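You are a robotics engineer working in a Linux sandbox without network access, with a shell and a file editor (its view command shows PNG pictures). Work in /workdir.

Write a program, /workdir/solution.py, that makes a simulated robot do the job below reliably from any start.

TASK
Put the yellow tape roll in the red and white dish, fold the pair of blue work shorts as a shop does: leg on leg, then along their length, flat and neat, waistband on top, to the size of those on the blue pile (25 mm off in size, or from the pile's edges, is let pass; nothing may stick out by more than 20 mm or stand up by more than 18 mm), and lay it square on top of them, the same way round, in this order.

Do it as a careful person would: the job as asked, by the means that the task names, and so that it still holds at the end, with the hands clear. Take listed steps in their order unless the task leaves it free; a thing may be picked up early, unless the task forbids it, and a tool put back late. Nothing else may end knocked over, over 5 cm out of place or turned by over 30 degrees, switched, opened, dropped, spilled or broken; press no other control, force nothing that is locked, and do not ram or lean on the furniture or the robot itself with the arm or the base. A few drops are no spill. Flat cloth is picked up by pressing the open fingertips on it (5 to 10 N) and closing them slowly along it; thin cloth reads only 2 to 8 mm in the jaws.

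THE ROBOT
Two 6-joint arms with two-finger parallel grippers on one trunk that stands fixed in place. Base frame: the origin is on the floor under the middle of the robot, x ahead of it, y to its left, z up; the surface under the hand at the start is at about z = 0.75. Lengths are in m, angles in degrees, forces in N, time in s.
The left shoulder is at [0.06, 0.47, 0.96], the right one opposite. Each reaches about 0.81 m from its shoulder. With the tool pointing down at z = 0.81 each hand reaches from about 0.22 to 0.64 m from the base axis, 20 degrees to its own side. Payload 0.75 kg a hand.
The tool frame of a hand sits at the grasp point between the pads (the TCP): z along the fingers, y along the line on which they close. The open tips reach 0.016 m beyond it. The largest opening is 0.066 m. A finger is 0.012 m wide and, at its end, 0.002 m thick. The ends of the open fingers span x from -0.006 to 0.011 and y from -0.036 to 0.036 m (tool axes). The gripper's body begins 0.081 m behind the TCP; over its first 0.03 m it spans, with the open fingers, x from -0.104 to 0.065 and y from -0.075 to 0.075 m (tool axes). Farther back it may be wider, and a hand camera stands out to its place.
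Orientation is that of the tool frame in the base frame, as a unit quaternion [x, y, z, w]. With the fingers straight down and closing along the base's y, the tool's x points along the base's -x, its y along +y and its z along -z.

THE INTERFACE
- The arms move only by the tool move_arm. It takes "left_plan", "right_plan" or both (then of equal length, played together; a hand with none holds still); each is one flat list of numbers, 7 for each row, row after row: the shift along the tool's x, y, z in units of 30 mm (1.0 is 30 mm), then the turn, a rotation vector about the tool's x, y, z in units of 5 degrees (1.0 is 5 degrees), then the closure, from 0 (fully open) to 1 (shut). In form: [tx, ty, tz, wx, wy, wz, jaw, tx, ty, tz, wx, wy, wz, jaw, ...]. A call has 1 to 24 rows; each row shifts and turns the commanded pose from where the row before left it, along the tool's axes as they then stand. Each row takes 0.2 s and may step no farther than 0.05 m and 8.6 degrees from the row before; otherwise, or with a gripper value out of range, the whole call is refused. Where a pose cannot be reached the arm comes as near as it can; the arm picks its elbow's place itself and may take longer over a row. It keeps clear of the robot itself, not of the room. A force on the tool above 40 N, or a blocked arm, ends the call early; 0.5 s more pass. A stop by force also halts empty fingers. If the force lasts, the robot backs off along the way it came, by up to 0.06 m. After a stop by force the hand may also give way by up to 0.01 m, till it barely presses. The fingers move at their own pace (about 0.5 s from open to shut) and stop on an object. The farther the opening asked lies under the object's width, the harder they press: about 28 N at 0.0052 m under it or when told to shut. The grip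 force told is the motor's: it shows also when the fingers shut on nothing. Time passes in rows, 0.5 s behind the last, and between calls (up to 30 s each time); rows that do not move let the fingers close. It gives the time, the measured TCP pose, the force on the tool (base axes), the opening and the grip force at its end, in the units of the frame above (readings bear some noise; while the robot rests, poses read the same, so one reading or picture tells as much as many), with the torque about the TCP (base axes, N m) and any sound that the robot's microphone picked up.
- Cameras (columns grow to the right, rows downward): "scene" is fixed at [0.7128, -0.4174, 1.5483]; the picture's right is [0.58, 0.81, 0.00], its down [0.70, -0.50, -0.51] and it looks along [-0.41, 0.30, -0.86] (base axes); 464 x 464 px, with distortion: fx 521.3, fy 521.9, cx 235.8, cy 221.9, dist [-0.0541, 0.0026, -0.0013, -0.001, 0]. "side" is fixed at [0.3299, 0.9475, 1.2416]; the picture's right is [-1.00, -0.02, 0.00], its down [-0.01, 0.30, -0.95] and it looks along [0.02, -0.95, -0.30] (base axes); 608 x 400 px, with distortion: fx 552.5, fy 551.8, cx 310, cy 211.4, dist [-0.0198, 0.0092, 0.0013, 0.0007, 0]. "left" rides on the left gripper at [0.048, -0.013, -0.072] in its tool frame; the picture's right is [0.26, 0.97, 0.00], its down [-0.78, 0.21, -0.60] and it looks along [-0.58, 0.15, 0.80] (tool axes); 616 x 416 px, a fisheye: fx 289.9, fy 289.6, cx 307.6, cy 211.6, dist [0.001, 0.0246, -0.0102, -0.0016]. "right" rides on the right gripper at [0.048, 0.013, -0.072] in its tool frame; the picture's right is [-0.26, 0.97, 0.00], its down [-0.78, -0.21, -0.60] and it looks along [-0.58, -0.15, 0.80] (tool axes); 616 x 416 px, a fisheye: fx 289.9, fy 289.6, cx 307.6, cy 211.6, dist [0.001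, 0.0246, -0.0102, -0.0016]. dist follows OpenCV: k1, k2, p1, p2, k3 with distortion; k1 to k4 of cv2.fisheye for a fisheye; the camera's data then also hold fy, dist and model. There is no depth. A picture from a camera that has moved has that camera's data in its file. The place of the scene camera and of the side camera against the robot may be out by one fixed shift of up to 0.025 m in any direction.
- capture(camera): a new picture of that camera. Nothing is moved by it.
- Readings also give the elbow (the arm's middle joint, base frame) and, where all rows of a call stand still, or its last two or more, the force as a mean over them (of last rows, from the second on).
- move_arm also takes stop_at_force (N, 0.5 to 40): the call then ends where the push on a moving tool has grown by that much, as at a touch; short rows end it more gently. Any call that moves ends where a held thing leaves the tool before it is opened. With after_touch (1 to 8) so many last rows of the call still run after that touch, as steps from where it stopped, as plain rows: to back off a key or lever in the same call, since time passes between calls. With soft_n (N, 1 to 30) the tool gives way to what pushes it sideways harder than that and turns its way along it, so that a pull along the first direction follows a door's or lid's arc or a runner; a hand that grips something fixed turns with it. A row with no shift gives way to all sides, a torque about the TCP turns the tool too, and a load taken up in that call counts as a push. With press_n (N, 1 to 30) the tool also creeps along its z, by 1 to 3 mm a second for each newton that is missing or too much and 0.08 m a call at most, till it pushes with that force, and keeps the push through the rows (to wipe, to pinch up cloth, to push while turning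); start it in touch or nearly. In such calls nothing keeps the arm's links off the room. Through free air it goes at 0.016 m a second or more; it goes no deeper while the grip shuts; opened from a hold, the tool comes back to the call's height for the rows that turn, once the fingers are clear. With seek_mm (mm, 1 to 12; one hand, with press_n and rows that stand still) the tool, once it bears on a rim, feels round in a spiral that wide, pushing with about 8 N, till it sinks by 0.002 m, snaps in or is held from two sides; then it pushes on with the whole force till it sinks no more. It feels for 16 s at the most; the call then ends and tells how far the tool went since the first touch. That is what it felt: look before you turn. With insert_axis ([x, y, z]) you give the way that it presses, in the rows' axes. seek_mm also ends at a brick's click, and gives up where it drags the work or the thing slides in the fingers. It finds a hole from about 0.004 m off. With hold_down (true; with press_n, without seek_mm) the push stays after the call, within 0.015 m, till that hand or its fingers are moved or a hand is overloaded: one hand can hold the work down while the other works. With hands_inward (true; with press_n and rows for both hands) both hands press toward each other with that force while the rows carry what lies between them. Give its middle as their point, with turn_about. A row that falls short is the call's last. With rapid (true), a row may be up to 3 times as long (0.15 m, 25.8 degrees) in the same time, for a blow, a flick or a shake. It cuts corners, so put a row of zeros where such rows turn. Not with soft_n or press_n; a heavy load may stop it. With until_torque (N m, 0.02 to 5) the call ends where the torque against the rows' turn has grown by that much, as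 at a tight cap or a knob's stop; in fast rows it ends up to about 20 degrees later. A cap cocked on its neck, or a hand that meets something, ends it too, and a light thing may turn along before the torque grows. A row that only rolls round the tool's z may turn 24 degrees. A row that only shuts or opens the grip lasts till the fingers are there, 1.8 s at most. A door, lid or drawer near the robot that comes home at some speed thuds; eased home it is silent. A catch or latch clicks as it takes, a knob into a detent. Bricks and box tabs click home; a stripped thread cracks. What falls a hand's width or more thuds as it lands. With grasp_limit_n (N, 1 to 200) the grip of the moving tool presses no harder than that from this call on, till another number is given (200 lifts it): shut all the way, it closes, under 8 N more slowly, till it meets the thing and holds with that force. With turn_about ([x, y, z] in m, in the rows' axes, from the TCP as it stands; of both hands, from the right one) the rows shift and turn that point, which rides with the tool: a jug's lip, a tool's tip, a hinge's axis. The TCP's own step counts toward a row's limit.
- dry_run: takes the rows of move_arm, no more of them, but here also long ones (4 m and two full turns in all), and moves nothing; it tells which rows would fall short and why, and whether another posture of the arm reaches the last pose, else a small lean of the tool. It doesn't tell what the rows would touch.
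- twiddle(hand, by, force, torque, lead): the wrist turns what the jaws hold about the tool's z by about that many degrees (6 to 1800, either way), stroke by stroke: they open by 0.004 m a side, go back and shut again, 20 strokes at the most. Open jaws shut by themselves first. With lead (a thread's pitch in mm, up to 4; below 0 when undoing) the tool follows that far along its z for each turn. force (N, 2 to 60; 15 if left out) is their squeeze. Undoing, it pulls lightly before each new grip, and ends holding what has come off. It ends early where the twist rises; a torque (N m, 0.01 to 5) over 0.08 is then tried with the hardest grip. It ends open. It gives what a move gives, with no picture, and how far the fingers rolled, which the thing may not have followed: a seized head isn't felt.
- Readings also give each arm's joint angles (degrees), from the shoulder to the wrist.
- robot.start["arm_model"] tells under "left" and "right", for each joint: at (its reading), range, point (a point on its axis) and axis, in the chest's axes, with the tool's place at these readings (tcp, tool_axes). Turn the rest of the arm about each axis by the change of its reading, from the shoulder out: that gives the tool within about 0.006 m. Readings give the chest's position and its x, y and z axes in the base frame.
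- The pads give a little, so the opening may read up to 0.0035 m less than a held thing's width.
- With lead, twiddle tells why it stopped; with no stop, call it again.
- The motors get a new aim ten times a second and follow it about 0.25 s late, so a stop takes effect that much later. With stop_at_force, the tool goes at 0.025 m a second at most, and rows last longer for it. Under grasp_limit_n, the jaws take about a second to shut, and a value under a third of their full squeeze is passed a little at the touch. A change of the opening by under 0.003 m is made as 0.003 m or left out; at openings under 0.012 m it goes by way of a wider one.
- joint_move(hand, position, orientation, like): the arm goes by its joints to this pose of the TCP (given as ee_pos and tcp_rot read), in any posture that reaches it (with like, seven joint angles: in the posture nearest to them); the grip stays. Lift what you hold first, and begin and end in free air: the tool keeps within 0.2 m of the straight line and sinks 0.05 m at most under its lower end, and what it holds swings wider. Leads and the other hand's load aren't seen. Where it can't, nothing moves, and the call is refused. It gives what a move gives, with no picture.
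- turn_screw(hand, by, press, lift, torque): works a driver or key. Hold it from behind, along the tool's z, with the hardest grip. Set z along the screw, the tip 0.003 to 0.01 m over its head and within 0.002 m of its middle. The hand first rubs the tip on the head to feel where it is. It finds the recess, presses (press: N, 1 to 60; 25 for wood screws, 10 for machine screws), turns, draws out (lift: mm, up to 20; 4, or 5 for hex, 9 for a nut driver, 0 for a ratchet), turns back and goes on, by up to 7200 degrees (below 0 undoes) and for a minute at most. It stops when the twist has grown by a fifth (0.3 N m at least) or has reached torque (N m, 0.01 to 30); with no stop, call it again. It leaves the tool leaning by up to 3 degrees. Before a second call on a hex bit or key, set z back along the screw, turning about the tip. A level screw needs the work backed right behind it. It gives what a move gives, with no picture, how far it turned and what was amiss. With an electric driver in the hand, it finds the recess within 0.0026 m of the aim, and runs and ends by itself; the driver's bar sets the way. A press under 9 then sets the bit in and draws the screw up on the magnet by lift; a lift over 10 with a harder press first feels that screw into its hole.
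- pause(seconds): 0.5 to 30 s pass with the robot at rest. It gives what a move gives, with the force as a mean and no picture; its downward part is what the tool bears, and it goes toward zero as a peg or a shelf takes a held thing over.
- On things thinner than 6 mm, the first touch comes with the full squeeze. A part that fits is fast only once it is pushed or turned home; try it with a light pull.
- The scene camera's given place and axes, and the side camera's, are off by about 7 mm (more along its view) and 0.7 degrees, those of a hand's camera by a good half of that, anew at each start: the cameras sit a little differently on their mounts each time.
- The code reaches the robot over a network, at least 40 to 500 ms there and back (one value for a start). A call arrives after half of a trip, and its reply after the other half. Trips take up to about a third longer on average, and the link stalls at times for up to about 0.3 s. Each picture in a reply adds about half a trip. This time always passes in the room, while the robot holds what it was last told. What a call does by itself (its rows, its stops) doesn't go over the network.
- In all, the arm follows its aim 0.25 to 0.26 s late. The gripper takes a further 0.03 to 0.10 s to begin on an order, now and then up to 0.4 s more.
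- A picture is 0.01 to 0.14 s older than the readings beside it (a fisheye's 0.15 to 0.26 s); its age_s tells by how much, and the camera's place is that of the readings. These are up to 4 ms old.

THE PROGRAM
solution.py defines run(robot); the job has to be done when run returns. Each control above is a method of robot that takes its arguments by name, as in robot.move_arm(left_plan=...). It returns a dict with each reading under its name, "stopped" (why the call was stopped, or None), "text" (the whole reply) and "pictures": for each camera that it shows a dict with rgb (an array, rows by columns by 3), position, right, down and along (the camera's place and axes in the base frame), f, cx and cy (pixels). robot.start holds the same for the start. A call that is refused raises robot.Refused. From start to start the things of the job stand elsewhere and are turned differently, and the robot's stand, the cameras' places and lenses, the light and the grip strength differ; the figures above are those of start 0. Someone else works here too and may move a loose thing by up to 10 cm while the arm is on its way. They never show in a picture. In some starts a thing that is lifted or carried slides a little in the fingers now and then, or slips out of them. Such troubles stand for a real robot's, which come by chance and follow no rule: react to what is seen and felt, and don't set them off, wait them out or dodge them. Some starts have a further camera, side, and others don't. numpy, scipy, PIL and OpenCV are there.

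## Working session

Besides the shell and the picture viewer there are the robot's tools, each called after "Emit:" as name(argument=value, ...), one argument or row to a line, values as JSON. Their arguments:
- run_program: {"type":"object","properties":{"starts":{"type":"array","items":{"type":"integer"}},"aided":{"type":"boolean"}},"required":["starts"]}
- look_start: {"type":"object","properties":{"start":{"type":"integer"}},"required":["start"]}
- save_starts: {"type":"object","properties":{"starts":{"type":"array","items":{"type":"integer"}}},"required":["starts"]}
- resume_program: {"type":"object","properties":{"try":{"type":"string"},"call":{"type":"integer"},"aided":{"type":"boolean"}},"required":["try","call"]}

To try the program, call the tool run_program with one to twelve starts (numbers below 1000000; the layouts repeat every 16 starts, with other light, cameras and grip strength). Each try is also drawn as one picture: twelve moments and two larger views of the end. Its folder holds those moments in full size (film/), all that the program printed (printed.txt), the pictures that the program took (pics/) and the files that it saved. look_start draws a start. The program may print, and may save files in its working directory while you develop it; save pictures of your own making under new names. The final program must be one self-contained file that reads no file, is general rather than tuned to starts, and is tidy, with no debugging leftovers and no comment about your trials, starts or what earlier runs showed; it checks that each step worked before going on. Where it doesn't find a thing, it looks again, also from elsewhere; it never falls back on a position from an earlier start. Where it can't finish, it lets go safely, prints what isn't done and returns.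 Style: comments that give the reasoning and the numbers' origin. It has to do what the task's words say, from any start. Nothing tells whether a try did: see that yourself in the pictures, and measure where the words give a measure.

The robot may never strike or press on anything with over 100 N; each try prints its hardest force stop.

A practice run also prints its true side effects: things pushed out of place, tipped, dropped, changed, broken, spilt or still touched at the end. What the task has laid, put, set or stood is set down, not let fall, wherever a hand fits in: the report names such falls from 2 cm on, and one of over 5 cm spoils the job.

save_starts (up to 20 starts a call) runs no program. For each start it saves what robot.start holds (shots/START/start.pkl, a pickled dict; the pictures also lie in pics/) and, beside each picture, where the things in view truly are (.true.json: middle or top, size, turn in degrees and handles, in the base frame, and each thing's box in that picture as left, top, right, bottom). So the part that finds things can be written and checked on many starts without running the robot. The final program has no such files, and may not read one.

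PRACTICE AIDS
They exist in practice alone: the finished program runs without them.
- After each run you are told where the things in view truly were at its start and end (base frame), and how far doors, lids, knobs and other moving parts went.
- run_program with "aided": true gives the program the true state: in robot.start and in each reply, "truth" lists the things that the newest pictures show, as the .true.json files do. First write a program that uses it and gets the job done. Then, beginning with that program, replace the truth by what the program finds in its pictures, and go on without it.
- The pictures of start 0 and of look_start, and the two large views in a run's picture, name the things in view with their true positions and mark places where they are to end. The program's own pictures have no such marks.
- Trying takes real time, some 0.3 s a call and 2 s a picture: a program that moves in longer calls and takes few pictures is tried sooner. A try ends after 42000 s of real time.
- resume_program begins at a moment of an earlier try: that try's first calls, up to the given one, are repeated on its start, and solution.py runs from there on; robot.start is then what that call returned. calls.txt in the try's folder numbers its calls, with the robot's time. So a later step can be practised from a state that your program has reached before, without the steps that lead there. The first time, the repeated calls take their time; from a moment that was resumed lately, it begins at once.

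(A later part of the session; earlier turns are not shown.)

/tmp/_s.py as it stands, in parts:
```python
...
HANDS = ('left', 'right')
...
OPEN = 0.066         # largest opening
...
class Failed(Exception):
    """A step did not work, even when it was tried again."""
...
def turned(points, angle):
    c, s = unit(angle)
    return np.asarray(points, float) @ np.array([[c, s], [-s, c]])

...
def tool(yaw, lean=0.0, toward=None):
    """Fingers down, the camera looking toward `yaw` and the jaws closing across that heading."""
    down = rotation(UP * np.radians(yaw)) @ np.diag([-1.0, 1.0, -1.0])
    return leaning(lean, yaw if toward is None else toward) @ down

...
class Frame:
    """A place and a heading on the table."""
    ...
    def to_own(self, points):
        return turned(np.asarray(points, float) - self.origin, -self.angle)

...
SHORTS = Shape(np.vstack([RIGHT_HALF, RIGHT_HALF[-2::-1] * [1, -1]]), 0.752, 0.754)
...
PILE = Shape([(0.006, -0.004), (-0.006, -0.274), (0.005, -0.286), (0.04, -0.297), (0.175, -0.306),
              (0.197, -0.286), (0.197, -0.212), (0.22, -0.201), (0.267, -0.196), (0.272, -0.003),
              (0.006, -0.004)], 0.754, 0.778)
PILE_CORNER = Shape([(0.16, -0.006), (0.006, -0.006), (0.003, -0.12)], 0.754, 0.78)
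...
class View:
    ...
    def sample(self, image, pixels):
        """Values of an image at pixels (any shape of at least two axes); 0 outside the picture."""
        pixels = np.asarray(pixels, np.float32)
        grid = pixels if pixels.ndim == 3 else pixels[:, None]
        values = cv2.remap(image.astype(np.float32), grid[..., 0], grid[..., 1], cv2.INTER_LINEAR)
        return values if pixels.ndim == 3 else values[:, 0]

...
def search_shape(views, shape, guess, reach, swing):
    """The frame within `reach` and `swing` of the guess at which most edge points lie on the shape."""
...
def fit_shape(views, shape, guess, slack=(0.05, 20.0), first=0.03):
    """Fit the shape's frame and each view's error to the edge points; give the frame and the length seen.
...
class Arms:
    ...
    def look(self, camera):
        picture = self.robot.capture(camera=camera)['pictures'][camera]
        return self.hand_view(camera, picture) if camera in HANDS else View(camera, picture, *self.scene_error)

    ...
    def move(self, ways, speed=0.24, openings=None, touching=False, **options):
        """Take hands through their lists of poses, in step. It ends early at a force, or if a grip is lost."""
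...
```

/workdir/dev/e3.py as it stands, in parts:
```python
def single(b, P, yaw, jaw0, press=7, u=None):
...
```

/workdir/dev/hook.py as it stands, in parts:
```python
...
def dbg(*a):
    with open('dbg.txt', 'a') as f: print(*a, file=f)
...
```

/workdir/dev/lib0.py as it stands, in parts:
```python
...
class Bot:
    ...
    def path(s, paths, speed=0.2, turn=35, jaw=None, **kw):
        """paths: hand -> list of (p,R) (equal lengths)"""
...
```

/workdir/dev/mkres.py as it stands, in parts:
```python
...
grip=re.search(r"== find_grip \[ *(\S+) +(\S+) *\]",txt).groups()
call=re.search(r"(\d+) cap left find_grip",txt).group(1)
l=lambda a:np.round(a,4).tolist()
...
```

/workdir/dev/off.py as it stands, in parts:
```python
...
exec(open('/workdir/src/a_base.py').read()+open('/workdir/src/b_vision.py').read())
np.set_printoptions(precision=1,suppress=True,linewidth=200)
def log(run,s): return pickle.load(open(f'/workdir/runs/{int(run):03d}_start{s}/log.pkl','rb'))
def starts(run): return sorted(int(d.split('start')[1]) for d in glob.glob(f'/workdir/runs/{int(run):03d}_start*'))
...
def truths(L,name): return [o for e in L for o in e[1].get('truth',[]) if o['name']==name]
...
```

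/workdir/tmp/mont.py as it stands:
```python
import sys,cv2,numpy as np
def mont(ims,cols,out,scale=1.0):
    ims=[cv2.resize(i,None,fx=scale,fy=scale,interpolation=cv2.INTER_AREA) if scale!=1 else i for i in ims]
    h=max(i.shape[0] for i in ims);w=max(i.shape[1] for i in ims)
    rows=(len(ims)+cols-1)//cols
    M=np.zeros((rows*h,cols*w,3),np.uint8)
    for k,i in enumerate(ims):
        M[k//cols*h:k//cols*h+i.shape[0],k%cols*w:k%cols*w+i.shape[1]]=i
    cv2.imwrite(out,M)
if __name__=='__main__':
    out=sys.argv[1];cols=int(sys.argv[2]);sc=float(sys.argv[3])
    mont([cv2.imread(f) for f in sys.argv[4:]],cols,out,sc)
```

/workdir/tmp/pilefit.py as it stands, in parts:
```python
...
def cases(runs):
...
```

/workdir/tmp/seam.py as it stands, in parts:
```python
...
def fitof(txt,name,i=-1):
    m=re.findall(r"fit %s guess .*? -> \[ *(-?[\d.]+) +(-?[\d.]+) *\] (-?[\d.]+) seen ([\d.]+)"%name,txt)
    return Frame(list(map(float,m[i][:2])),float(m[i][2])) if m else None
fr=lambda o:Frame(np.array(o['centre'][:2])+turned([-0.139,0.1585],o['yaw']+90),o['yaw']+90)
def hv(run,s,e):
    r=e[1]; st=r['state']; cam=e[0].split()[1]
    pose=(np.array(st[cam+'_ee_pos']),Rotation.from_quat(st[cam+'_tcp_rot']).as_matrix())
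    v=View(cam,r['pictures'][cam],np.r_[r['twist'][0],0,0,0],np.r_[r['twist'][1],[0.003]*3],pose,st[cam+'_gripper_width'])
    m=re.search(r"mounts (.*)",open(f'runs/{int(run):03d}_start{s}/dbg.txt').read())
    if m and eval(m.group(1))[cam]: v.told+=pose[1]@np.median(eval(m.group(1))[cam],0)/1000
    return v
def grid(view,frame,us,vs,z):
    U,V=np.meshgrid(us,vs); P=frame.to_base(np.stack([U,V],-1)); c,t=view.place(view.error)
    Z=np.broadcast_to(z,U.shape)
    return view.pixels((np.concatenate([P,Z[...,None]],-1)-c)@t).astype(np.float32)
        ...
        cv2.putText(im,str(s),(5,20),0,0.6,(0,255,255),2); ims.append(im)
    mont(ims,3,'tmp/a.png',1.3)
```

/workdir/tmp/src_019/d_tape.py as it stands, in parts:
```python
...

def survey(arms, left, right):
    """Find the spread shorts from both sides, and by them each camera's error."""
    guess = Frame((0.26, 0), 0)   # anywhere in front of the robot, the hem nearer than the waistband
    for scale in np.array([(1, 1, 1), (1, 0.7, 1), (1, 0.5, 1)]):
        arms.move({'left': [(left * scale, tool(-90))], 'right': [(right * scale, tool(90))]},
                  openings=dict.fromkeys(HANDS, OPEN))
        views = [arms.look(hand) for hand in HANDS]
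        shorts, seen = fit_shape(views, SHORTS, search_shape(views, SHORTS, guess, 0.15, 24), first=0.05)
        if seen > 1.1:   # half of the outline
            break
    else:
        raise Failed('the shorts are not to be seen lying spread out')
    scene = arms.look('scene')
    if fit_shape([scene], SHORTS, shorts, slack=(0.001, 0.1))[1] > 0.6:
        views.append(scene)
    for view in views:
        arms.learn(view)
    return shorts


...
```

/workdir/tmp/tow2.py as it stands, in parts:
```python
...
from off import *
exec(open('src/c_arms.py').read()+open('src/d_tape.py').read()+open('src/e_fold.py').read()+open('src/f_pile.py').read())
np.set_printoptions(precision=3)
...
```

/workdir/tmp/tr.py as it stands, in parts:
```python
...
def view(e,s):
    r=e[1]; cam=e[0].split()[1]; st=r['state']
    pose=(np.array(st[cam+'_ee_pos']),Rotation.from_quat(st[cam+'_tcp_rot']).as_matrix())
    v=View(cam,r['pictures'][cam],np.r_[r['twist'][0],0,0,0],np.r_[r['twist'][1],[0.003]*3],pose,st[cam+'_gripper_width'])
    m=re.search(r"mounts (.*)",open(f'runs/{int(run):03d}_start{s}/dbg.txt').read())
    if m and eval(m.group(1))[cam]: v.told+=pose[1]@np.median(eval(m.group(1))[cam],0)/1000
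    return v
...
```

```bash
cd /workdir; cat > tmp/truetw.py <<'E'
import sys,re; sys.path.insert(0,'dev'); sys.path.insert(0,'tmp')
from pilefit import *
for run,s,e,t in cases(map(int,sys.argv[1:])):
    L=log(run,s); out=[]
    v=hv(run,s,e); pr=np.degrees(v.error[:3]).copy(); pd=np.degrees(v.doubt[:3]).copy(); v.doubt[:3]=np.radians(5)
    g=search_shape([v],PILE,Frame((0.28,0.66),0),0.15,24); p,_=fit_shape([v],PILE,g); free=np.degrees(v.error[:3]).copy(); fd=np.degrees(v.doubt[:3]).copy(); ferr=t.to_own(p.origin)*1000
    v.doubt[:3]=np.radians(5); _,seen=fit_shape([v],PILE,t,slack=(0.0005,0.1),first=0.05); tr=np.degrees(v.error[:3])
    sv=[]
    for e2 in [x for x in L if x[0].startswith('cap left survey')]:
        w=hv(run,s,e2); w.error[:3]=np.radians(tr); w.doubt[:3]=np.radians(5); _,sn=fit_shape([w],SHORTS,Frame((0.223,0.02),0),slack=(0.0005,0.1),first=0.06); sv.append(np.degrees(w.error[:3]))
    print(run,s,'prior',pr,pd,'free',free,fd,ferr,'true',tr,'%.2f'%seen,'surveys',*sv)
E
python tmp/truetw.py 19 21
```

```text
19 44 prior [-1.2 -0.3  2.1] [0.5 0.9 0.8] free [-2.7  1.1  2.8] [1.5 2.4 4.7] [ -6.5 -12.9] true [-1.3  0.4  2.5] 0.77 surveys [-1.2  0.2  2.5] [-0.5  1.1  2.6]
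19 45 prior [-0.4 -0.1 -0.2] [0.5 0.9 0.7] free [-1.1  2.4 -1.2] [1.7 2.5 4.6] [-17.5  -3.1] true [-0.5 -0.1 -0.3] 0.76 surveys [-0.3 -0.4 -0.1] [-0.8  0.2 -0.2]
19 46 prior [-5.4  2.4  1.6] [0.5 0.8 0.7] free [-4.3  2.3  1.2] [1.8 1.1 4.7] [ 2.5 14.7] true [-6.   2.1  1.8] 0.89 surveys [-5.4  2.3  1.6] [-1.3  4.5  2.1]
19 47 prior [ 0.4  1.8 -0.6] [0.5 1.  0.8] free [-0.4  0.3 -0.6] [1.6 1.5 4.8] [ 9.3 -5.2] true [ 0.1  1.5 -0.3] 0.88 surveys [ 0.4  1.3 -0.4] [ 2.1 -0.2  0.1]
19 48 prior [-2.8 -0.  -1.5] [0.5 0.8 0.7] free [-4.1  1.  -2.1] [1.8 2.3 4.6] [-7. -4.] true [-3.3 -0.1 -1.3] 0.70 surveys [-2.8 -0.5 -1.2] [-2.2  2.1 -1.3]
19 49 prior [ 2.8  0.6 -2.9] [0.5 0.9 0.7] free [ 1.   0.4 -4.2] [1.5 2.3 4.7] [ 10.1 -10.8] true [ 2.6  1.6 -2.8] 0.81 surveys [ 2.8  1.3 -2.9] [ 2.7 -1.8 -3.1]
19 50 prior [ 2.8 -0.9  1.7] [0.5 0.9 0.8] free [1.2 1.4 1.5] [1.7 2.5 4.6] [-10.8 -14.2] true [2.7 0.3 1. ] 0.75 surveys [ 2.8 -0.3  2.1] [ 1.4 -2.2  1.9]
19 51 prior [2.5 1.5 0.7] [0.5 0.9 0.8] free [0.6 2.7 0.8] [1.5 2.3 4.7] [  1.1 -11.8] true [2.1 2.9 1.5] 0.80 surveys [2.5 2.5 1.5] [ 3.9 -0.6  1.2]
19 52 prior [-1.6  1.3  0.2] [0.5 0.8 0.8] free [-2.7  3.3 -0.5] [1.7 2.5 4.6] [-11.7  -2.6] true [-2.2  1.6  0.3] 0.77 surveys [-1.8  1.7  0.8] [-0.1  2.   0.9]
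19 53 prior [-5.7  1.4  5.1] [0.5 0.8 0.8] free [-6.8  3.4  4.9] [1.7 2.1 4.6] [-16.   -1.2] true [-6.5  1.1  5.1] 0.71 surveys [-5.8  1.3  5.9] [-2.9  4.2  6. ]
19 54 prior [-2.9 -1.9  0.8] [0.5 0.8 0.7] free [-3.6  0.4  0.6] [1.8 2.3 4.6] [-19.   -4.3] true [-3.1 -2.2  0.7] 0.71 surveys [-2.8 -2.3  1. ] [-3.   0.1  1.5]
19 57 prior [ 0.1 -2.1  1.1] [0.5 0.8 0.8] free [-1.  -0.   0.7] [1.8 2.3 4.6] [-10.6  -7.6] true [ 0.  -1.4  1. ] 0.72 surveys [ 0.1 -2.1  1.7] [-1.8 -1.   0.9]
21 55 prior [-4.7 -2.4 -0.3] [0.5 0.8 0.8] free [-6.  -0.6  0.2] [1.8 1.9 4.5] [-20.9 -12.6] true [-4.9 -2.8 -1.3] 0.67 surveys [-4.7 -3.8 -0. ] [-5.9  2.2 -0.8]
21 56 prior [ 2.7  1.3 -0.3] [0.5 0.9 0.7] free [ 1.6  0.5 -0.8] [1.8 1.6 4.7] [19.3 -6.6] true [2.7 2.8 0.5] 0.87 surveys [2.8 2.1 0. ] [ 3.7 -2.   0.2]
21 58 prior [-1.2 -3.4  3.9] [0.5 0.8 0.7] free [-2.  -4.4  3.3] [1.4 1.2 4.8] [ 6.7 -5.9] true [-1.2 -3.6  3.7] 0.96 surveys [-1.1 -3.6  4.2] [-3.7 -1.2  3.5]
21 59 prior [0.8 0.3 3.1] [0.5 0.9 0.8] free [1.9 0.3 3.1] [2.  1.4 4.7] [1.2 9.7] true [0.8 0.4 3.3] 0.87 surveys [0.8 0.1 3.6] [ 0.5 -0.   3.1]
21 60 prior [-1.4 -0.4  2. ] [0.5 0.9 0.8] free [-3.2  0.7  2.8] [1.5 2.4 4.7] [ -3.6 -14.6] true [-1.7  0.4  2.3] 0.78 surveys [-1.4  0.3  2.6] [-0.7  1.   2.5]
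21 61 prior [-0.8 -0.5 -0.6] [0.5 0.8 0.7] free [-1.6  1.5 -1.5] [1.8 2.7 4.6] [-13.9  -4. ] true [-0.9 -0.5 -1. ] 0.74 surveys [-0.7 -0.6 -0.3] [-1.2 -0.1 -0.7]
21 62 prior [-1.2  3.   2.3] [1.5 1.5 1.7] free [-2.1  2.   2.5] [1.9 1.1 4.7] [ 0.2 29.4] true [-5.6  1.9  1. ] 0.81 surveys [-4.8  2.2  1.3] [-1.1  4.3  1.8]
21 63 prior [0.3 2.2 0.1] [0.5 0.9 0.8] free [-0.9  0.8  0. ] [1.5 1.5 4.7] [ 7.7 -6.6] true [-0.2  1.9  0.2] 0.88 surveys [0.2 2.2 0.5] [2.  0.5 0.9]
21 64 prior [-2.8 -0.7 -1.7] [0.5 0.8 0.7] free [-3.9  0.5 -2.3] [1.8 2.3 4.6] [-6.5 -4.7] true [-3.1 -0.5 -1.7] 0.72 surveys [-2.8 -0.6 -1.3] [-1.9  1.7 -1.7]
21 65 prior [ 2.8  0.1 -2.9] [0.6 0.9 0.7] free [ 0.6 -1.  -2.8] [1.5 2.2 4.7] [ 13.6 -21.6] true [ 3.2  1.1 -2.6] 0.82 surveys [ 3.1  0.5 -3.3] [ 2.9 -2.2 -2.5]
21 66 prior [ 2.5 -1.8  2.3] [0.5 0.9 0.8] free [0.  0.7 2. ] [1.4 2.3 4.7] [ -6.3 -20.6] true [2.3 0.2 1.5] 0.78 surveys [ 2.4 -0.2  2.7] [ 1.4 -2.4  2.5]
21 73 prior [ 0.  -2.   0.7] [0.5 0.9 0.8] free [-1.  -0.7  0.4] [1.8 2.3 4.6] [ -8.5 -10.4] true [ 0.4 -1.8  0.7] 0.68 surveys [ 0.1 -2.4  1.3] [-2.  -1.4  0.3]
```

```bash
cd /workdir; cat > tmp/surv.py <<'E'
import sys,re; sys.path.insert(0,'dev'); sys.path.insert(0,'tmp')
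from pilefit import *
T=Frame((0.223,0.02),0)
def fresh(run,s,e):
    v=hv(run,s,e); v.error[:3]=0; v.doubt[:3]=np.radians(4); return v
res=[]
for run in map(int,sys.argv[1:]):
  for s in starts(run):
    L=log(run,s); es=[[x for x in L if x[0].startswith('cap %s survey'%h)][0] for h in HANDS]
    guess=Frame((0.26,0),0)
    views=[fresh(run,s,e) for e in es]
    f0,s0=fit_shape(views,SHORTS,search_shape(views,SHORTS,guess,0.15,24),first=0.05); w0=np.degrees(views[0].error[:3])
    views=[fresh(run,s,e) for e in es]; single=[]
    for v in views:
        d=v.doubt.copy(); f,sn=fit_shape([v],SHORTS,search_shape([v],SHORTS,guess,0.2,24),slack=(0.15,20),first=0.06); v.doubt=d; single.append((f,sn))
    f1,s1=fit_shape(views,SHORTS,Frame(np.mean([f.origin for f,_ in single],0),np.mean([f.angle for f,_ in single])),first=0.05)
    print(run,s,'old',(f0.origin-T.origin)*1000,'%.1f %.2f'%(f0.angle,s0),w0,'| single',*['%s %.0f %.2f'%((f.origin-T.origin)*1000,f.angle,sn) for f,sn in single],'| new',(f1.origin-T.origin)*1000,'%.1f %.2f'%(f1.angle,s1),np.degrees(views[0].error[:3]),np.degrees(views[0].doubt[:1]))
E
sed -i 's/precision=1,/precision=1,/' dev/off.py; time python tmp/surv.py 19 21
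```

```text
19 44 old [5.2 4.4] -1.4 1.85 [-1.2 -0.6  2.2] | single [-23.9  11.4] -3 1.45 [22.5 10. ] -4 1.45 | new [3.5 4. ] -1.3 1.85 [-1.2 -0.5  2.1] [0.2]
19 45 old [-3.  -2.2] 0.0 1.82 [-0.4 -0.1 -0.3] | single [ 4.2 -4. ] 0 1.60 [-6.7 -3.1] 1 1.37 | new [-2.4 -1.9] -0.1 1.82 [-0.4 -0.2 -0.3] [0.2]
19 46 old [ 3.2 -2.1] -0.4 1.74 [-5.5  2.2  1.5] | single [-15.1   5.7] -2 1.48 [-2.3 -7. ] 1 1.44 | new [ 6.  -0.8] -0.9 1.76 [-5.5  1.9  1.4] [0.2]
19 47 old [-12.6  -3.3] 1.0 1.81 [ 0.3  2.2 -0.7] | single [ 8.3 -8.2] 0 1.34 [-18.6  -2.9] 2 1.37 | new [-12.3  -3.8] 1.1 1.80 [ 0.3  2.3 -0.6] [0.2]
19 48 old [-3.2  0.8] -0.3 1.94 [-2.8 -0.5 -1.5] | single [10.5 -5.1] 1 1.67 [11.7  8.9] -3 1.42 | new [-3.1  0.8] -0.3 1.94 [-2.8 -0.5 -1.5] [0.2]
19 49 old [ 1.3 -1. ] -0.4 2.08 [ 2.8  1.1 -3. ] | single [ 26.4 -10. ] 3 1.67 [30.2 10.8] -5 1.63 | new [ 0.5 -1.2] -0.4 2.08 [ 2.8  1.2 -3. ] [0.2]
19 50 old [-0.   1.7] -0.7 2.05 [ 2.8 -0.7  1.7] | single [-10.5  -1.4] -2 1.64 [34.1 16.5] -5 1.57 | new [-1.5  1.6] -0.7 2.05 [ 2.9 -0.6  1.7] [0.2]
19 51 old [-1.4  2.5] -1.1 1.96 [2.5 1.9 0.8] | single [-8.1  1.5] -2 1.70 [6.8 8.1] -2 1.29 | new [-3.4  1.6] -0.7 1.97 [2.5 2.2 0.9] [0.2]
19 52 old [-1.1  4.9] -0.8 2.02 [-1.6  1.2  0.3] | single [-4.3  4.1] -1 1.64 [13.  10.9] -3 1.48 | new [-2.2  4.4] -0.7 2.03 [-1.6  1.3  0.3] [0.2]
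19 53 old [-4.2  4.8] -0.9 1.71 [-5.7  0.9  5.3] | single [-61.1  25.6] -7 1.41 [-12.9  -0.2] 1 1.30 | new [-5.9  4. ] -0.7 1.71 [-5.7  1.1  5.3] [0.2]
19 54 old [-1.3 -1.3] -0.2 1.76 [-2.9 -2.1  0.7] | single [-12.2   4.2] -1 1.48 [ 4.9 -0.1] -1 1.36 | new [ 0.4 -0.6] -0.5 1.76 [-2.8 -2.4  0.7] [0.2]
19 57 old [-1.5  2.6] -0.8 1.77 [ 0.1 -2.4  1.2] | single [-11.6   5.7] -2 1.52 [-0.4  2.7] -1 1.32 | new [0.1 2.8] -1.0 1.77 [ 0.2 -2.5  1.2] [0.2]
21 55 old [-5.7 -1.9] -0.2 1.77 [-4.7 -3.6 -0.5] | single [-7.6 -1.5] -1 1.36 [-4.6 -1. ] -0 1.35 | new [-4.1 -1.4] -0.5 1.76 [-4.7 -3.8 -0.6] [0.2]
21 56 old [-1.7 -1.2] -0.6 2.05 [ 2.7  1.9 -0.4] | single [ 2.9 -6.5] -1 1.76 [13.   8.4] -3 1.46 | new [-3.  -1.5] -0.5 2.05 [ 2.7  2.1 -0.4] [0.2]
21 58 old [1.  1.3] -0.6 1.85 [-1.2 -3.9  4. ] | single [-41.6  15.9] -4 1.51 [-7.3 -4.3] 1 1.36 | new [1.1 1.5] -0.7 1.85 [-1.1 -4.   3.9] [0.2]
21 59 old [-5.1  1.5] -0.2 1.78 [0.8 0.2 3.2] | single [-26.3   8.3] -4 1.53 [-3.5  3. ] -0 1.32 | new [-4.3  2. ] -0.4 1.78 [0.8 0.1 3.1] [0.2]
21 60 old [5.7 4.7] -1.7 2.03 [-1.4 -0.7  2.1] | single [-24.4  11.5] -3 1.51 [25.9 11.2] -5 1.59 | new [3.9 4.3] -1.5 2.03 [-1.4 -0.6  2.1] [0.2]
21 61 old [-0.8 -2.1] -0.3 1.82 [-0.8 -0.6 -0.5] | single [ 3.7 -1.5] 0 1.57 [-8.6 -6.4] 1 1.38 | new [ 0.1 -1.7] -0.4 1.82 [-0.8 -0.7 -0.5] [0.2]
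21 62 old [-27.5 -20.1] 4.5 1.52 [ 7.2 -2.9  1. ] | single [-7.2  5. ] -1 1.64 [-0.  -5.9] 0 1.44 | new [ 5.4 -0.4] -0.9 1.87 [-4.8  1.7  1.1] [0.2]
21 63 old [-7.6  1.6] 0.0 1.73 [0.2 2.5 0.1] | single [7.  0.9] -2 1.66 [-17.8  -1.3] 2 1.20 | new [-6.7  1.3] 0.1 1.82 [0.3 2.5 0.1] [0.2]
21 64 old [2.6 2.7] -1.0 2.04 [-2.8 -1.1 -1.7] | single [12.9  0. ] 1 1.75 [12.8  5.6] -3 1.41 | new [2.8 2.7] -1.0 2.04 [-2.8 -1.1 -1.7] [0.2]
21 65 old [ 2.5 -6.5] -0.4 1.97 [ 2.8  0.6 -3. ] | single [ 29.3 -17.4] 3 1.51 [32.8  6.9] -5 1.52 | new [ 1.9 -6.6] -0.3 1.96 [ 2.9  0.7 -3. ] [0.2]
21 66 old [6.4 7.3] -1.7 2.05 [ 2.5 -1.6  2.3] | single [-23.3  13.3] -3 1.39 [32.3 16. ] -5 1.59 | new [3.2 6.8] -1.4 2.04 [ 2.5 -1.4  2.3] [0.2]
21 73 old [-6.2 -2. ] -0.0 1.78 [ 0.  -2.2  0.8] | single [-5.8 -4. ] -1 1.50 [5.5 4.2] -2 1.34 | new [-2.9 -1.3] -0.4 1.80 [ 0.1 -2.5  0.8] [0.2]
real	0m23.843s
user	0m45.407s
sys	0m1.530s
```

```bash
cd /workdir; python - <<'E'
import re
s=open('src/d_tape.py').read()
old=s[s.index("def survey("):s.index("    scene = arms.look('scene')")]
new='''def level_view(view):
    """Fit the spread shorts in one view, which tells the camera's tilt; give their frame and the length seen."""
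    anywhere = Frame((0.26, 0), 0)   # in front of the robot, the hem nearer than the waistband
    doubt = view.doubt
    found = fit_shape([view], SHORTS, search_shape([view], SHORTS, anywhere, 0.2, 24), slack=(0.15, 20), first=0.06)
    view.doubt = doubt   # the same edges are to be fitted once more
    return found


def survey(arms, left, right):
    """Find the spread shorts from both sides, and by them each camera's error."""
    for scale in np.array([(1, 1, 1), (1, 0.7, 1), (1, 0.5, 1)]):
        arms.move({'left': [(left * scale, tool(-90))], 'right': [(right * scale, tool(90))]},
                  openings=dict.fromkeys(HANDS, OPEN))
        views = [arms.look(hand) for hand in HANDS]
        # Hands twisted against each other see the shorts 0.1 m apart, too far for one fit to begin with.
        (one, other), seen = zip(*map(level_view, views))
        if min(seen) > 0.8:   # a third of the outline
            break
    else:
        raise Failed('the shorts are not to be seen lying spread out')
    shorts, _ = fit_shape(views, SHORTS, Frame((one.origin + other.origin) / 2, (one.angle + other.angle) / 2), first=0.05)
'''
s=s.replace(old,new); open('src/d_tape.py','w').write(s)
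E
cat > tmp/fol.py <<'E'
import sys,re; sys.path.insert(0,'dev'); sys.path.insert(0,'tmp')
from pilefit import *
for run in map(int,sys.argv[1:]):
  for s in starts(run):
    L=log(run,s); txt=open(f'runs/{run:03d}_start{s}/dbg.txt').read(); p=fitof(txt,'PILE')
    e=[x for x in L if x[0].startswith('cap left follow_pile')][0]
    tops=[o for o in e[1]['truth'] if o['name'].startswith('folded')]
    t=fr(max(tops,key=lambda o:o['centre'][2])); low=fr(min(tops,key=lambda o:o['centre'][2]))
    t0=fr([o for o in truths(L,'folded pair of blue work shorts') if o['centre'][2]>0.765][0])
    v=hv(run,s,e); c,seen=fit_shape([v],PILE_CORNER,search_shape([v],PILE_CORNER,p,0.05,4),(0.03,2),0.012)
    print(run,s,'drag',t0.to_own(t.origin)*1000,'far',t0.to_own(p.origin)*1000,'near',t.to_own(c.origin)*1000,'%.2f'%seen,'lower',t0.to_own(low.origin)*1000,'%.0f'%(low.angle-t0.angle))
E
python tmp/fol.py 19 21
```

```text
19 44 drag [0. 0.] far [5.  0.5] near [0.9 7.6] 0.23 lower [3.5 1.1] -3
19 45 drag [-5.7 -0.3] far [-1.6 -0.5] near [-0.7  0.4] 0.23 lower [3.3 1.2] -3
19 46 drag [0. 0.] far [-0.5  7. ] near [ 0.5 10.3] 0.23 lower [2.9 1.6] -3
19 47 drag [0. 0.] far [2.4 1. ] near [1.1 7. ] 0.23 lower [3.  1.5] -3
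19 48 drag [-24.    7.7] far [-1.5  2.5] near [-1.   5.2] 0.22 lower [2.2 0.3] -3
19 49 drag [0. 0.] far [ 9.  -0.5] near [1.1 2.3] 0.23 lower [2.5 1.1] -3
19 50 drag [-28.8   3.2] far [ 5.5 -2.8] near [ 2.7 -0.4] 0.18 lower [-0.8 -0.8] -2
19 51 drag [0. 0.] far [10.3  3.5] near [3.1 8.3] 0.22 lower [3.2 1.3] -3
19 52 drag [0. 0.] far [0.8 3.9] near [-2.7  6.2] 0.23 lower [ 0.5 -2.2] -2
19 53 drag [0. 0.] far [-3.7  5.3] near [-4.3 11.1] 0.23 lower [-0.1 -1.7] -2
19 54 drag [0. 0.] far [-4.3  0. ] near [-1.1  3.2] 0.23 lower [2.4 0.2] -3
19 57 drag [-1.  1.] far [ 2.7 -1.1] near [ 1.4 -4.9] 0.22 lower [2.4 1.2] -3
21 55 drag [-17.3   4.3] far [-8.3 -2.9] near [ 3.  -1.7] 0.22 lower [-0.5 -1.1] -2
21 56 drag [0. 0.] far [14.2  0.3] near [3.9 4. ] 0.22 lower [3.6 1. ] -3
21 58 drag [-1.  1.] far [ 1.  -0.5] near [-0.8 -2.5] 0.22 lower [-0.4 -2.2] -2
21 59 drag [0. 0.] far [1.5 1.3] near [-1.7 -0. ] 0.23 lower [ 0.  -1.6] -2
21 60 drag [-42.3   5.3] far [5.  0.5] near [4.8 9.6] 0.16 lower [2.5 2.1] -3
21 61 drag [-1.  1.] far [-1.6 -0.5] near [-2.2 -0.8] 0.24 lower [3.3 1.2] -3
21 62 drag [0. 0.] far [-0.6 34.2] near [-3.8  9.7] 0.21 lower [2.9 1.6] -3
21 63 drag [-21.4   0.7] far [0.6 3.2] near [-2.9  8.5] 0.18 lower [3.  1.5] -3
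21 64 drag [-25.7   3.1] far [0.5 1.4] near [2.  6.4] 0.24 lower [2.3 1.3] -3
21 65 drag [-83.7   0.6] far [ 9.  -4.5] near [142.  -21.2] 0.03 lower [1.5 3.1] -3
21 66 drag [-5.6 -0.2] far [11.5 -4.2] near [ 0.4 -0.4] 0.24 lower [ 0.1 -1.9] -2
21 73 drag [0. 0.] far [-1.3 -5. ] near [ 2.2 -6.2] 0.23 lower [2.4 0.2] -3
```

```bash
cd /workdir; cat tmp/reg.py; python tmp/reg.py 19 21; for s in 55 56 58 59 60 61 62 63 64 65 66 73; do echo -n "$s "; grep -h "fit SEAM" runs/021_start$s/dbg.txt | sed 's/.*-> //; s/left.*//' | tr '\n' ' '; grep -h "== find_grip" runs/021_start$s/dbg.txt; done
```

```text
import sys,re; sys.path.insert(0,'dev'); sys.path.insert(0,'tmp')
from off import *
src=open('tmp/tow3.py').read().split("if __name__")[0].replace("run=int(sys.argv[1]); ","");exec(src)
def fitof(txt,name,i=-1):
    m=re.findall(r"fit %s guess .*? -> \[ *(-?[\d.]+) +(-?[\d.]+) *\] (-?[\d.]+) seen ([\d.]+)"%name,txt)
    return Frame(list(map(float,m[i][:2])),float(m[i][2])) if m else None
rows=[]
for run in map(int,sys.argv[1:]):
  for s in starts(run):
    L=log(run,s); txt=open(f'runs/{run:03d}_start{s}/dbg.txt').read()
    P=[o for o in truths(L,'folded pair of blue work shorts') if o['centre'][2]>0.77]; p=fr(P[0])
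    S={e[0].split()[2].split(':')[0]:o for e in L if e[0].startswith('cap') for o in e[1].get('truth',[]) if o['name'].startswith('pair')}
    if 'placed' not in S: continue
    st=fitof(txt,'STRIP'); ts=fitof(txt,'TRAILING_SIDES')
    i0=[i for i,e in enumerate(L) if 'find_strip' in e[0]][-1]
    pin=[e[1] for e in L[i0:] if e[0].startswith('move pinch') and 'grasp_limit_n' in e[2]]
    if not pin: pin=[[e[1] for e in L[i0:] if e[0].startswith('move pinch') and 'press_n' in e[2]][-1]]
    g={h:st.to_own(pin[-1 if h=='right' and pin[-1]['right_ee_pos'][2]<0.79 else 0][h+'_ee_pos'][:2]) for h in HANDS}
    o=S['find_strip']; C=st.to_own(np.array(o['own_corners']+[o['neck']])[:,:2])
    rel=[e for e in L if e[0].startswith('move draw_onto_pile') and e[1]['left_gripper_width']>0.02][0][1]['left_ee_pos']
    last=list(S.values())[-1]; a,c,res=rigid(NOM,marks(S['placed'],p)); t=p.to_own(rel[:2])
    # grip in the cloth's own frame
    own=turned(t-(NOM.mean(0)+c),-a)+NOM.mean(0)
    cen=p.to_own(last['centre'][:2])
    lay=[e[1] for e in L if e[0].startswith('move fold_along_length')][-1]['left_ee_pos']
    print(run,s,'n',len(pin),'w',mm([pin[0]['left_gripper_width'],pin[0]['right_gripper_width']]),'gL',mm(g['left']),'gR',mm(g['right']),'true-fit neck',mm(C[4]-(0.48,0)),'hemR',mm(C[1]-(0,-0.317)),'| own grip',mm(own),'a %.1f'%a,'cen',mm(cen),'| ts',('%.1f'%ts.angle,mm(ts.to_own(lay[:2]))) if ts else '')
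19 44 n 1 w [7, 8] gL [203, -38] gR [197, -250] true-fit neck [-4, 5] hemR [6, 2] | own grip [25, -38] a -1.8 cen [114, -137] | ts ('-41.7', [24, -27])
19 45 n 1 w [6, 8] gL [203, -39] gR [202, -248] true-fit neck [-6, 1] hemR [-2, 12] | own grip [27, -42] a 0.9 cen [111, -133] | ts ('-50.5', [17, -52])
19 46 n 1 w [11, 6] gL [202, -36] gR [203, -248] true-fit neck [0, 10] hemR [-4, 32] | own grip [17, -54] a -0.3 cen [123, -119] | ts ('-47.8', [21, -72])
19 47 n 1 w [7, 8] gL [202, -38] gR [203, -250] true-fit neck [4, -4] hemR [9, 7] | own grip [27, -33] a -1.0 cen [112, -142] | ts ('-47.7', [26, -32])
19 48 n 1 w [8, 9] gL [204, -43] gR [207, -247] true-fit neck [-3, 1] hemR [2, 1] | own grip [32, -36] a 8.2 cen [104, -121] | ts ('-45.4', [34, -54])
19 49 n 1 w [10, 8] gL [203, -40] gR [201, -248] true-fit neck [7, -4] hemR [-15, 33] | own grip [19, -41] a -3.4 cen [116, -135] | ts ('-59.1', [4, -70])
19 50 n 1 w [6, 8] gL [204, -37] gR [204, -250] true-fit neck [-5, -2] hemR [9, -4] | own grip [31, -38] a 6.5 cen [101, -124] | ts ('-43.5', [32, -33])
19 51 n 2 w [7, 4] gL [202, -37] gR [199, -252] true-fit neck [5, -2] hemR [19, -4] | own grip [30, -38] a -1.3 cen [114, -139] | ts ('-56.2', [23, -43])
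19 52 n 1 w [7, 8] gL [201, -37] gR [205, -250] true-fit neck [-2, 5] hemR [13, -6] | own grip [34, -28] a 5.1 cen [119, -137] | ts ('-52.4', [34, -51])
19 53 n 2 w [8, 7] gL [203, -39] gR [201, -248] true-fit neck [0, 10] hemR [16, -1] | own grip [22, -43] a 1.2 cen [117, -128] | ts ('-47.2', [27, -35])
19 54 n 1 w [7, 8] gL [204, -39] gR [200, -248] true-fit neck [-1, 7] hemR [10, 14] | own grip [24, -54] a -0.6 cen [113, -121] | ts ('-62.3', [-1, -95])
19 57 n 1 w [9, 7] gL [205, -36] gR [202, -247] true-fit neck [-3, 4] hemR [5, -2] | own grip [11, -26] a -2.5 cen [132, -156] | ts ('-64.3', [1, -60])
21 55 n 1 w [8, 8] gL [208, -40] gR [215, -250] true-fit neck [-9, 14] hemR [0, 6] | own grip [33, -46] a 4.9 cen [107, -126] | ts ('-47.7', [40, -52])
21 56 n 1 w [7, 9] gL [204, -38] gR [213, -249] true-fit neck [2, -5] hemR [6, 1] | own grip [22, -31] a 0.6 cen [129, -147] | ts ('-50.7', [27, -44])
21 58 n 1 w [11, 8] gL [204, -37] gR [207, -249] true-fit neck [-13, 5] hemR [-7, 4] | own grip [15, -41] a 1.0 cen [126, -134] | ts ('-46.5', [26, -46])
21 59 n 1 w [8, 9] gL [205, -40] gR [220, -247] true-fit neck [-3, -4] hemR [-4, 0] | own grip [26, -41] a 0.9 cen [116, -140] | ts ('-41.3', [47, -47])
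21 60 n 1 w [7, 8] gL [205, -37] gR [215, -248] true-fit neck [0, 6] hemR [-2, 15] | own grip [26, -34] a 5.8 cen [97, -115] | ts ('-51.1', [21, -48])
21 61 n 1 w [7, 8] gL [205, -37] gR [215, -248] true-fit neck [-5, 3] hemR [-3, 8] | own grip [22, -42] a 1.6 cen [118, -137] | ts ('-42.4', [36, -57])
21 62 n 2 w [3, 6] gL [207, -38] gR [212, -249] true-fit neck [-2, 5] hemR [-8, 32] | own grip [33, -36] a 8.6 cen [118, -109] | ts ('-35.4', [62, -46])
21 63 n 1 w [11, 7] gL [207, -38] gR [215, -250] true-fit neck [12, -5] hemR [5, 23] | own grip [11, -35] a 1.5 cen [111, -134] | ts ('-56.9', [6, -46])
21 64 n 1 w [9, 7] gL [206, -42] gR [218, -249] true-fit neck [-4, 7] hemR [3, 3] | own grip [33, -33] a 7.2 cen [101, -119] | ts ('-46.7', [35, -52])
21 65 n 1 w [6, 8] gL [206, -47] gR [220, -249] true-fit neck [2, -1] hemR [2, 14] | own grip [25, -49] a 1.3 cen [124, -134] | ts ('-50.5', [23, -51])
21 66 n 1 w [8, 9] gL [207, -38] gR [215, -249] true-fit neck [1, 6] hemR [6, 3] | own grip [20, -47] a 3.8 cen [126, -119] | ts ('-50.3', [18, -57])
21 73 n 1 w [8, 8] gL [206, -38] gR [215, -248] true-fit neck [-3, 4] hemR [2, 0] | own grip [20, -52] a -0.1 cen [117, -133] | ts ('-52.3', [23, -50])
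55 [0.455 0.305] -44.1 seen 0.12  == find_grip [ 0.021 -0.039]
56 [0.45  0.301] -49.0 seen 0.02  == find_grip [ 0.021 -0.04 ]
58 [0.457 0.307] -48.4 seen 0.00  == find_grip [ 0.021 -0.04 ]
59 [0.453 0.304] -49.0 seen 0.16  == find_grip [ 0.021 -0.04 ]
60 [0.453 0.303] -44.3 seen 0.13  == find_grip [ 0.021 -0.041]
61 [0.453 0.304] -47.9 seen 0.15  == find_grip [ 0.021 -0.041]
62 [0.472 0.322] -45.0 seen 0.09  == find_grip [ 0.021 -0.055]
63 [0.462 0.311] -51.2 seen 0.14  == find_grip [ 0.021 -0.048]
64 [0.452 0.301] -41.9 seen 0.13  == find_grip [ 0.021 -0.039]
65 [0.461 0.311] -47.6 seen 0.08  == find_grip [ 0.021 -0.04 ]
66 [0.46 0.31] -48.0 seen 0.00  == find_grip [ 0.021 -0.04 ]
73 [0.451 0.302] -49.3 seen 0.03  == find_grip [ 0.021 -0.04 ]
```

```bash
cd /workdir; cat > tmp/seam2.py <<'E'
import sys,re; sys.path.insert(0,'dev'); sys.path.insert(0,'tmp')
from seam import *
LAID=Frame((0.46,0.31),-48)
own={55:-46,56:-31,58:-41,59:-41,60:-34,61:-42,62:-36,63:-35,64:-33,65:-49,66:-47,73:-52}
ims=[]
for s in starts(21):
    L=log(21,s); e=[e for e in L if e[0].startswith('cap left find_grip')][0]; v=hv(21,s,e)
    f=Frame(v.pivot[:2]-turned((0.0,-0.04),-48),-48)
    us=np.arange(-0.04,0.30,0.001); vs=np.arange(0.05,-0.07,-0.001)
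    z=np.interp(us,[0,0.03,0.1,0.3],[0.785,0.775,0.762,0.76])
    px=grid(v,f,us,vs,z)
    im=cv2.remap(cv2.cvtColor(np.asarray(e[1]['pictures']['left']['rgb']),cv2.COLOR_RGB2BGR),px[...,0],px[...,1],cv2.INTER_CUBIC)
    im=np.clip(im*(170/np.percentile(im[...,0],90)),0,255).astype(np.uint8)
    b=v.sample(v.blueness,px); wood=b<np.median(b[:10])*0.5
    edge=np.array([vs[np.argmin(wood[:,j])] for j in range(len(us))])
    for j in range(0,len(us),4): cv2.circle(im,(j,int((0.05-edge[j])*1000)),1,(0,0,255),-1)
    o=[o for o in e[1]['truth'] if o['name'].startswith('pair')][0]
    print(s,own[s],np.round([np.median(edge[(us>a)&(us<a+0.04)])*1000 for a in (0.0,0.04,0.08,0.12,0.16,0.2)]),'neck',f.to_own(o['neck'][:2])*1000,'waistR',f.to_own(o['own_corners'][2][:2])*1000,'hemR',f.to_own(o['own_corners'][1][:2])*1000)
    cv2.line(im,(0,50),(340,50),(0,255,0),1); cv2.putText(im,'%d %d'%(s,own[s]),(5,15),0,0.5,(0,0,0),2); ims.append(im)
mont(ims,3,'tmp/a.png',1.5)
E
python tmp/seam2.py
```

```text
55 -46 [50. 50. -1.  1. 50. 50.] neck [222.   17.2] waistR [ 245.5 -161.4] hemR [ 157.1 -298.4]
56 -31 [50. 20. -8. -3. 50. 50.] neck [245.  -11.1] waistR [ 252.5 -195.5] hemR [ 160.5 -305.1]
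58 -41 [50. -5. -6. -5. 50. 50.] neck [252.7  -3.1] waistR [ 257.3 -199.7] hemR [ 184.  -300.6]
59 -41 [ 50.  -8. -10. -10.  50.  50.] neck [243.5 -10.5] waistR [ 243.8 -205.9] hemR [ 186.  -292.5]
60 -34 [50. -1. -0.  2. 50. 50.] neck [243.8   1.5] waistR [ 253.7 -174.3] hemR [ 156.3 -288.4]
61 -42 [50. 50. -6. -7. 50. 50.] neck [247.7 -20.3] waistR [ 245.5 -194.6] hemR [ 181.7 -287.9]
62 -36 [50. 15. 17. 19. 50. 50.] neck [206.6  26.3] waistR [ 229.2 -135.4] hemR [ 175.8 -290.4]
63 -35 [50. -1. -3. -5. 50. 50.] neck [254.6 -22.6] waistR [ 249.2 -188.6] hemR [ 151.9 -290.7]
64 -33 [50. -1.  2.  7. 50. 50.] neck [221.6  24.6] waistR [ 248.8 -157.3] hemR [ 165.6 -299. ]
65 -49 [50.  3.  3. -1. 50. 50.] neck [250.8 -23.3] waistR [ 239.1 -205.2] hemR [ 170.9 -282.4]
66 -47 [50.  5.  5.  9. 50. 50.] neck [248.3   9.8] waistR [ 264.8 -182.6] hemR [ 177.6 -301.9]
73 -52 [ 50.  50. -10. -10.  50.  50.] neck [246.1  -5.1] waistR [ 254.6 -195.8] hemR [ 157.8 -307.8]
```

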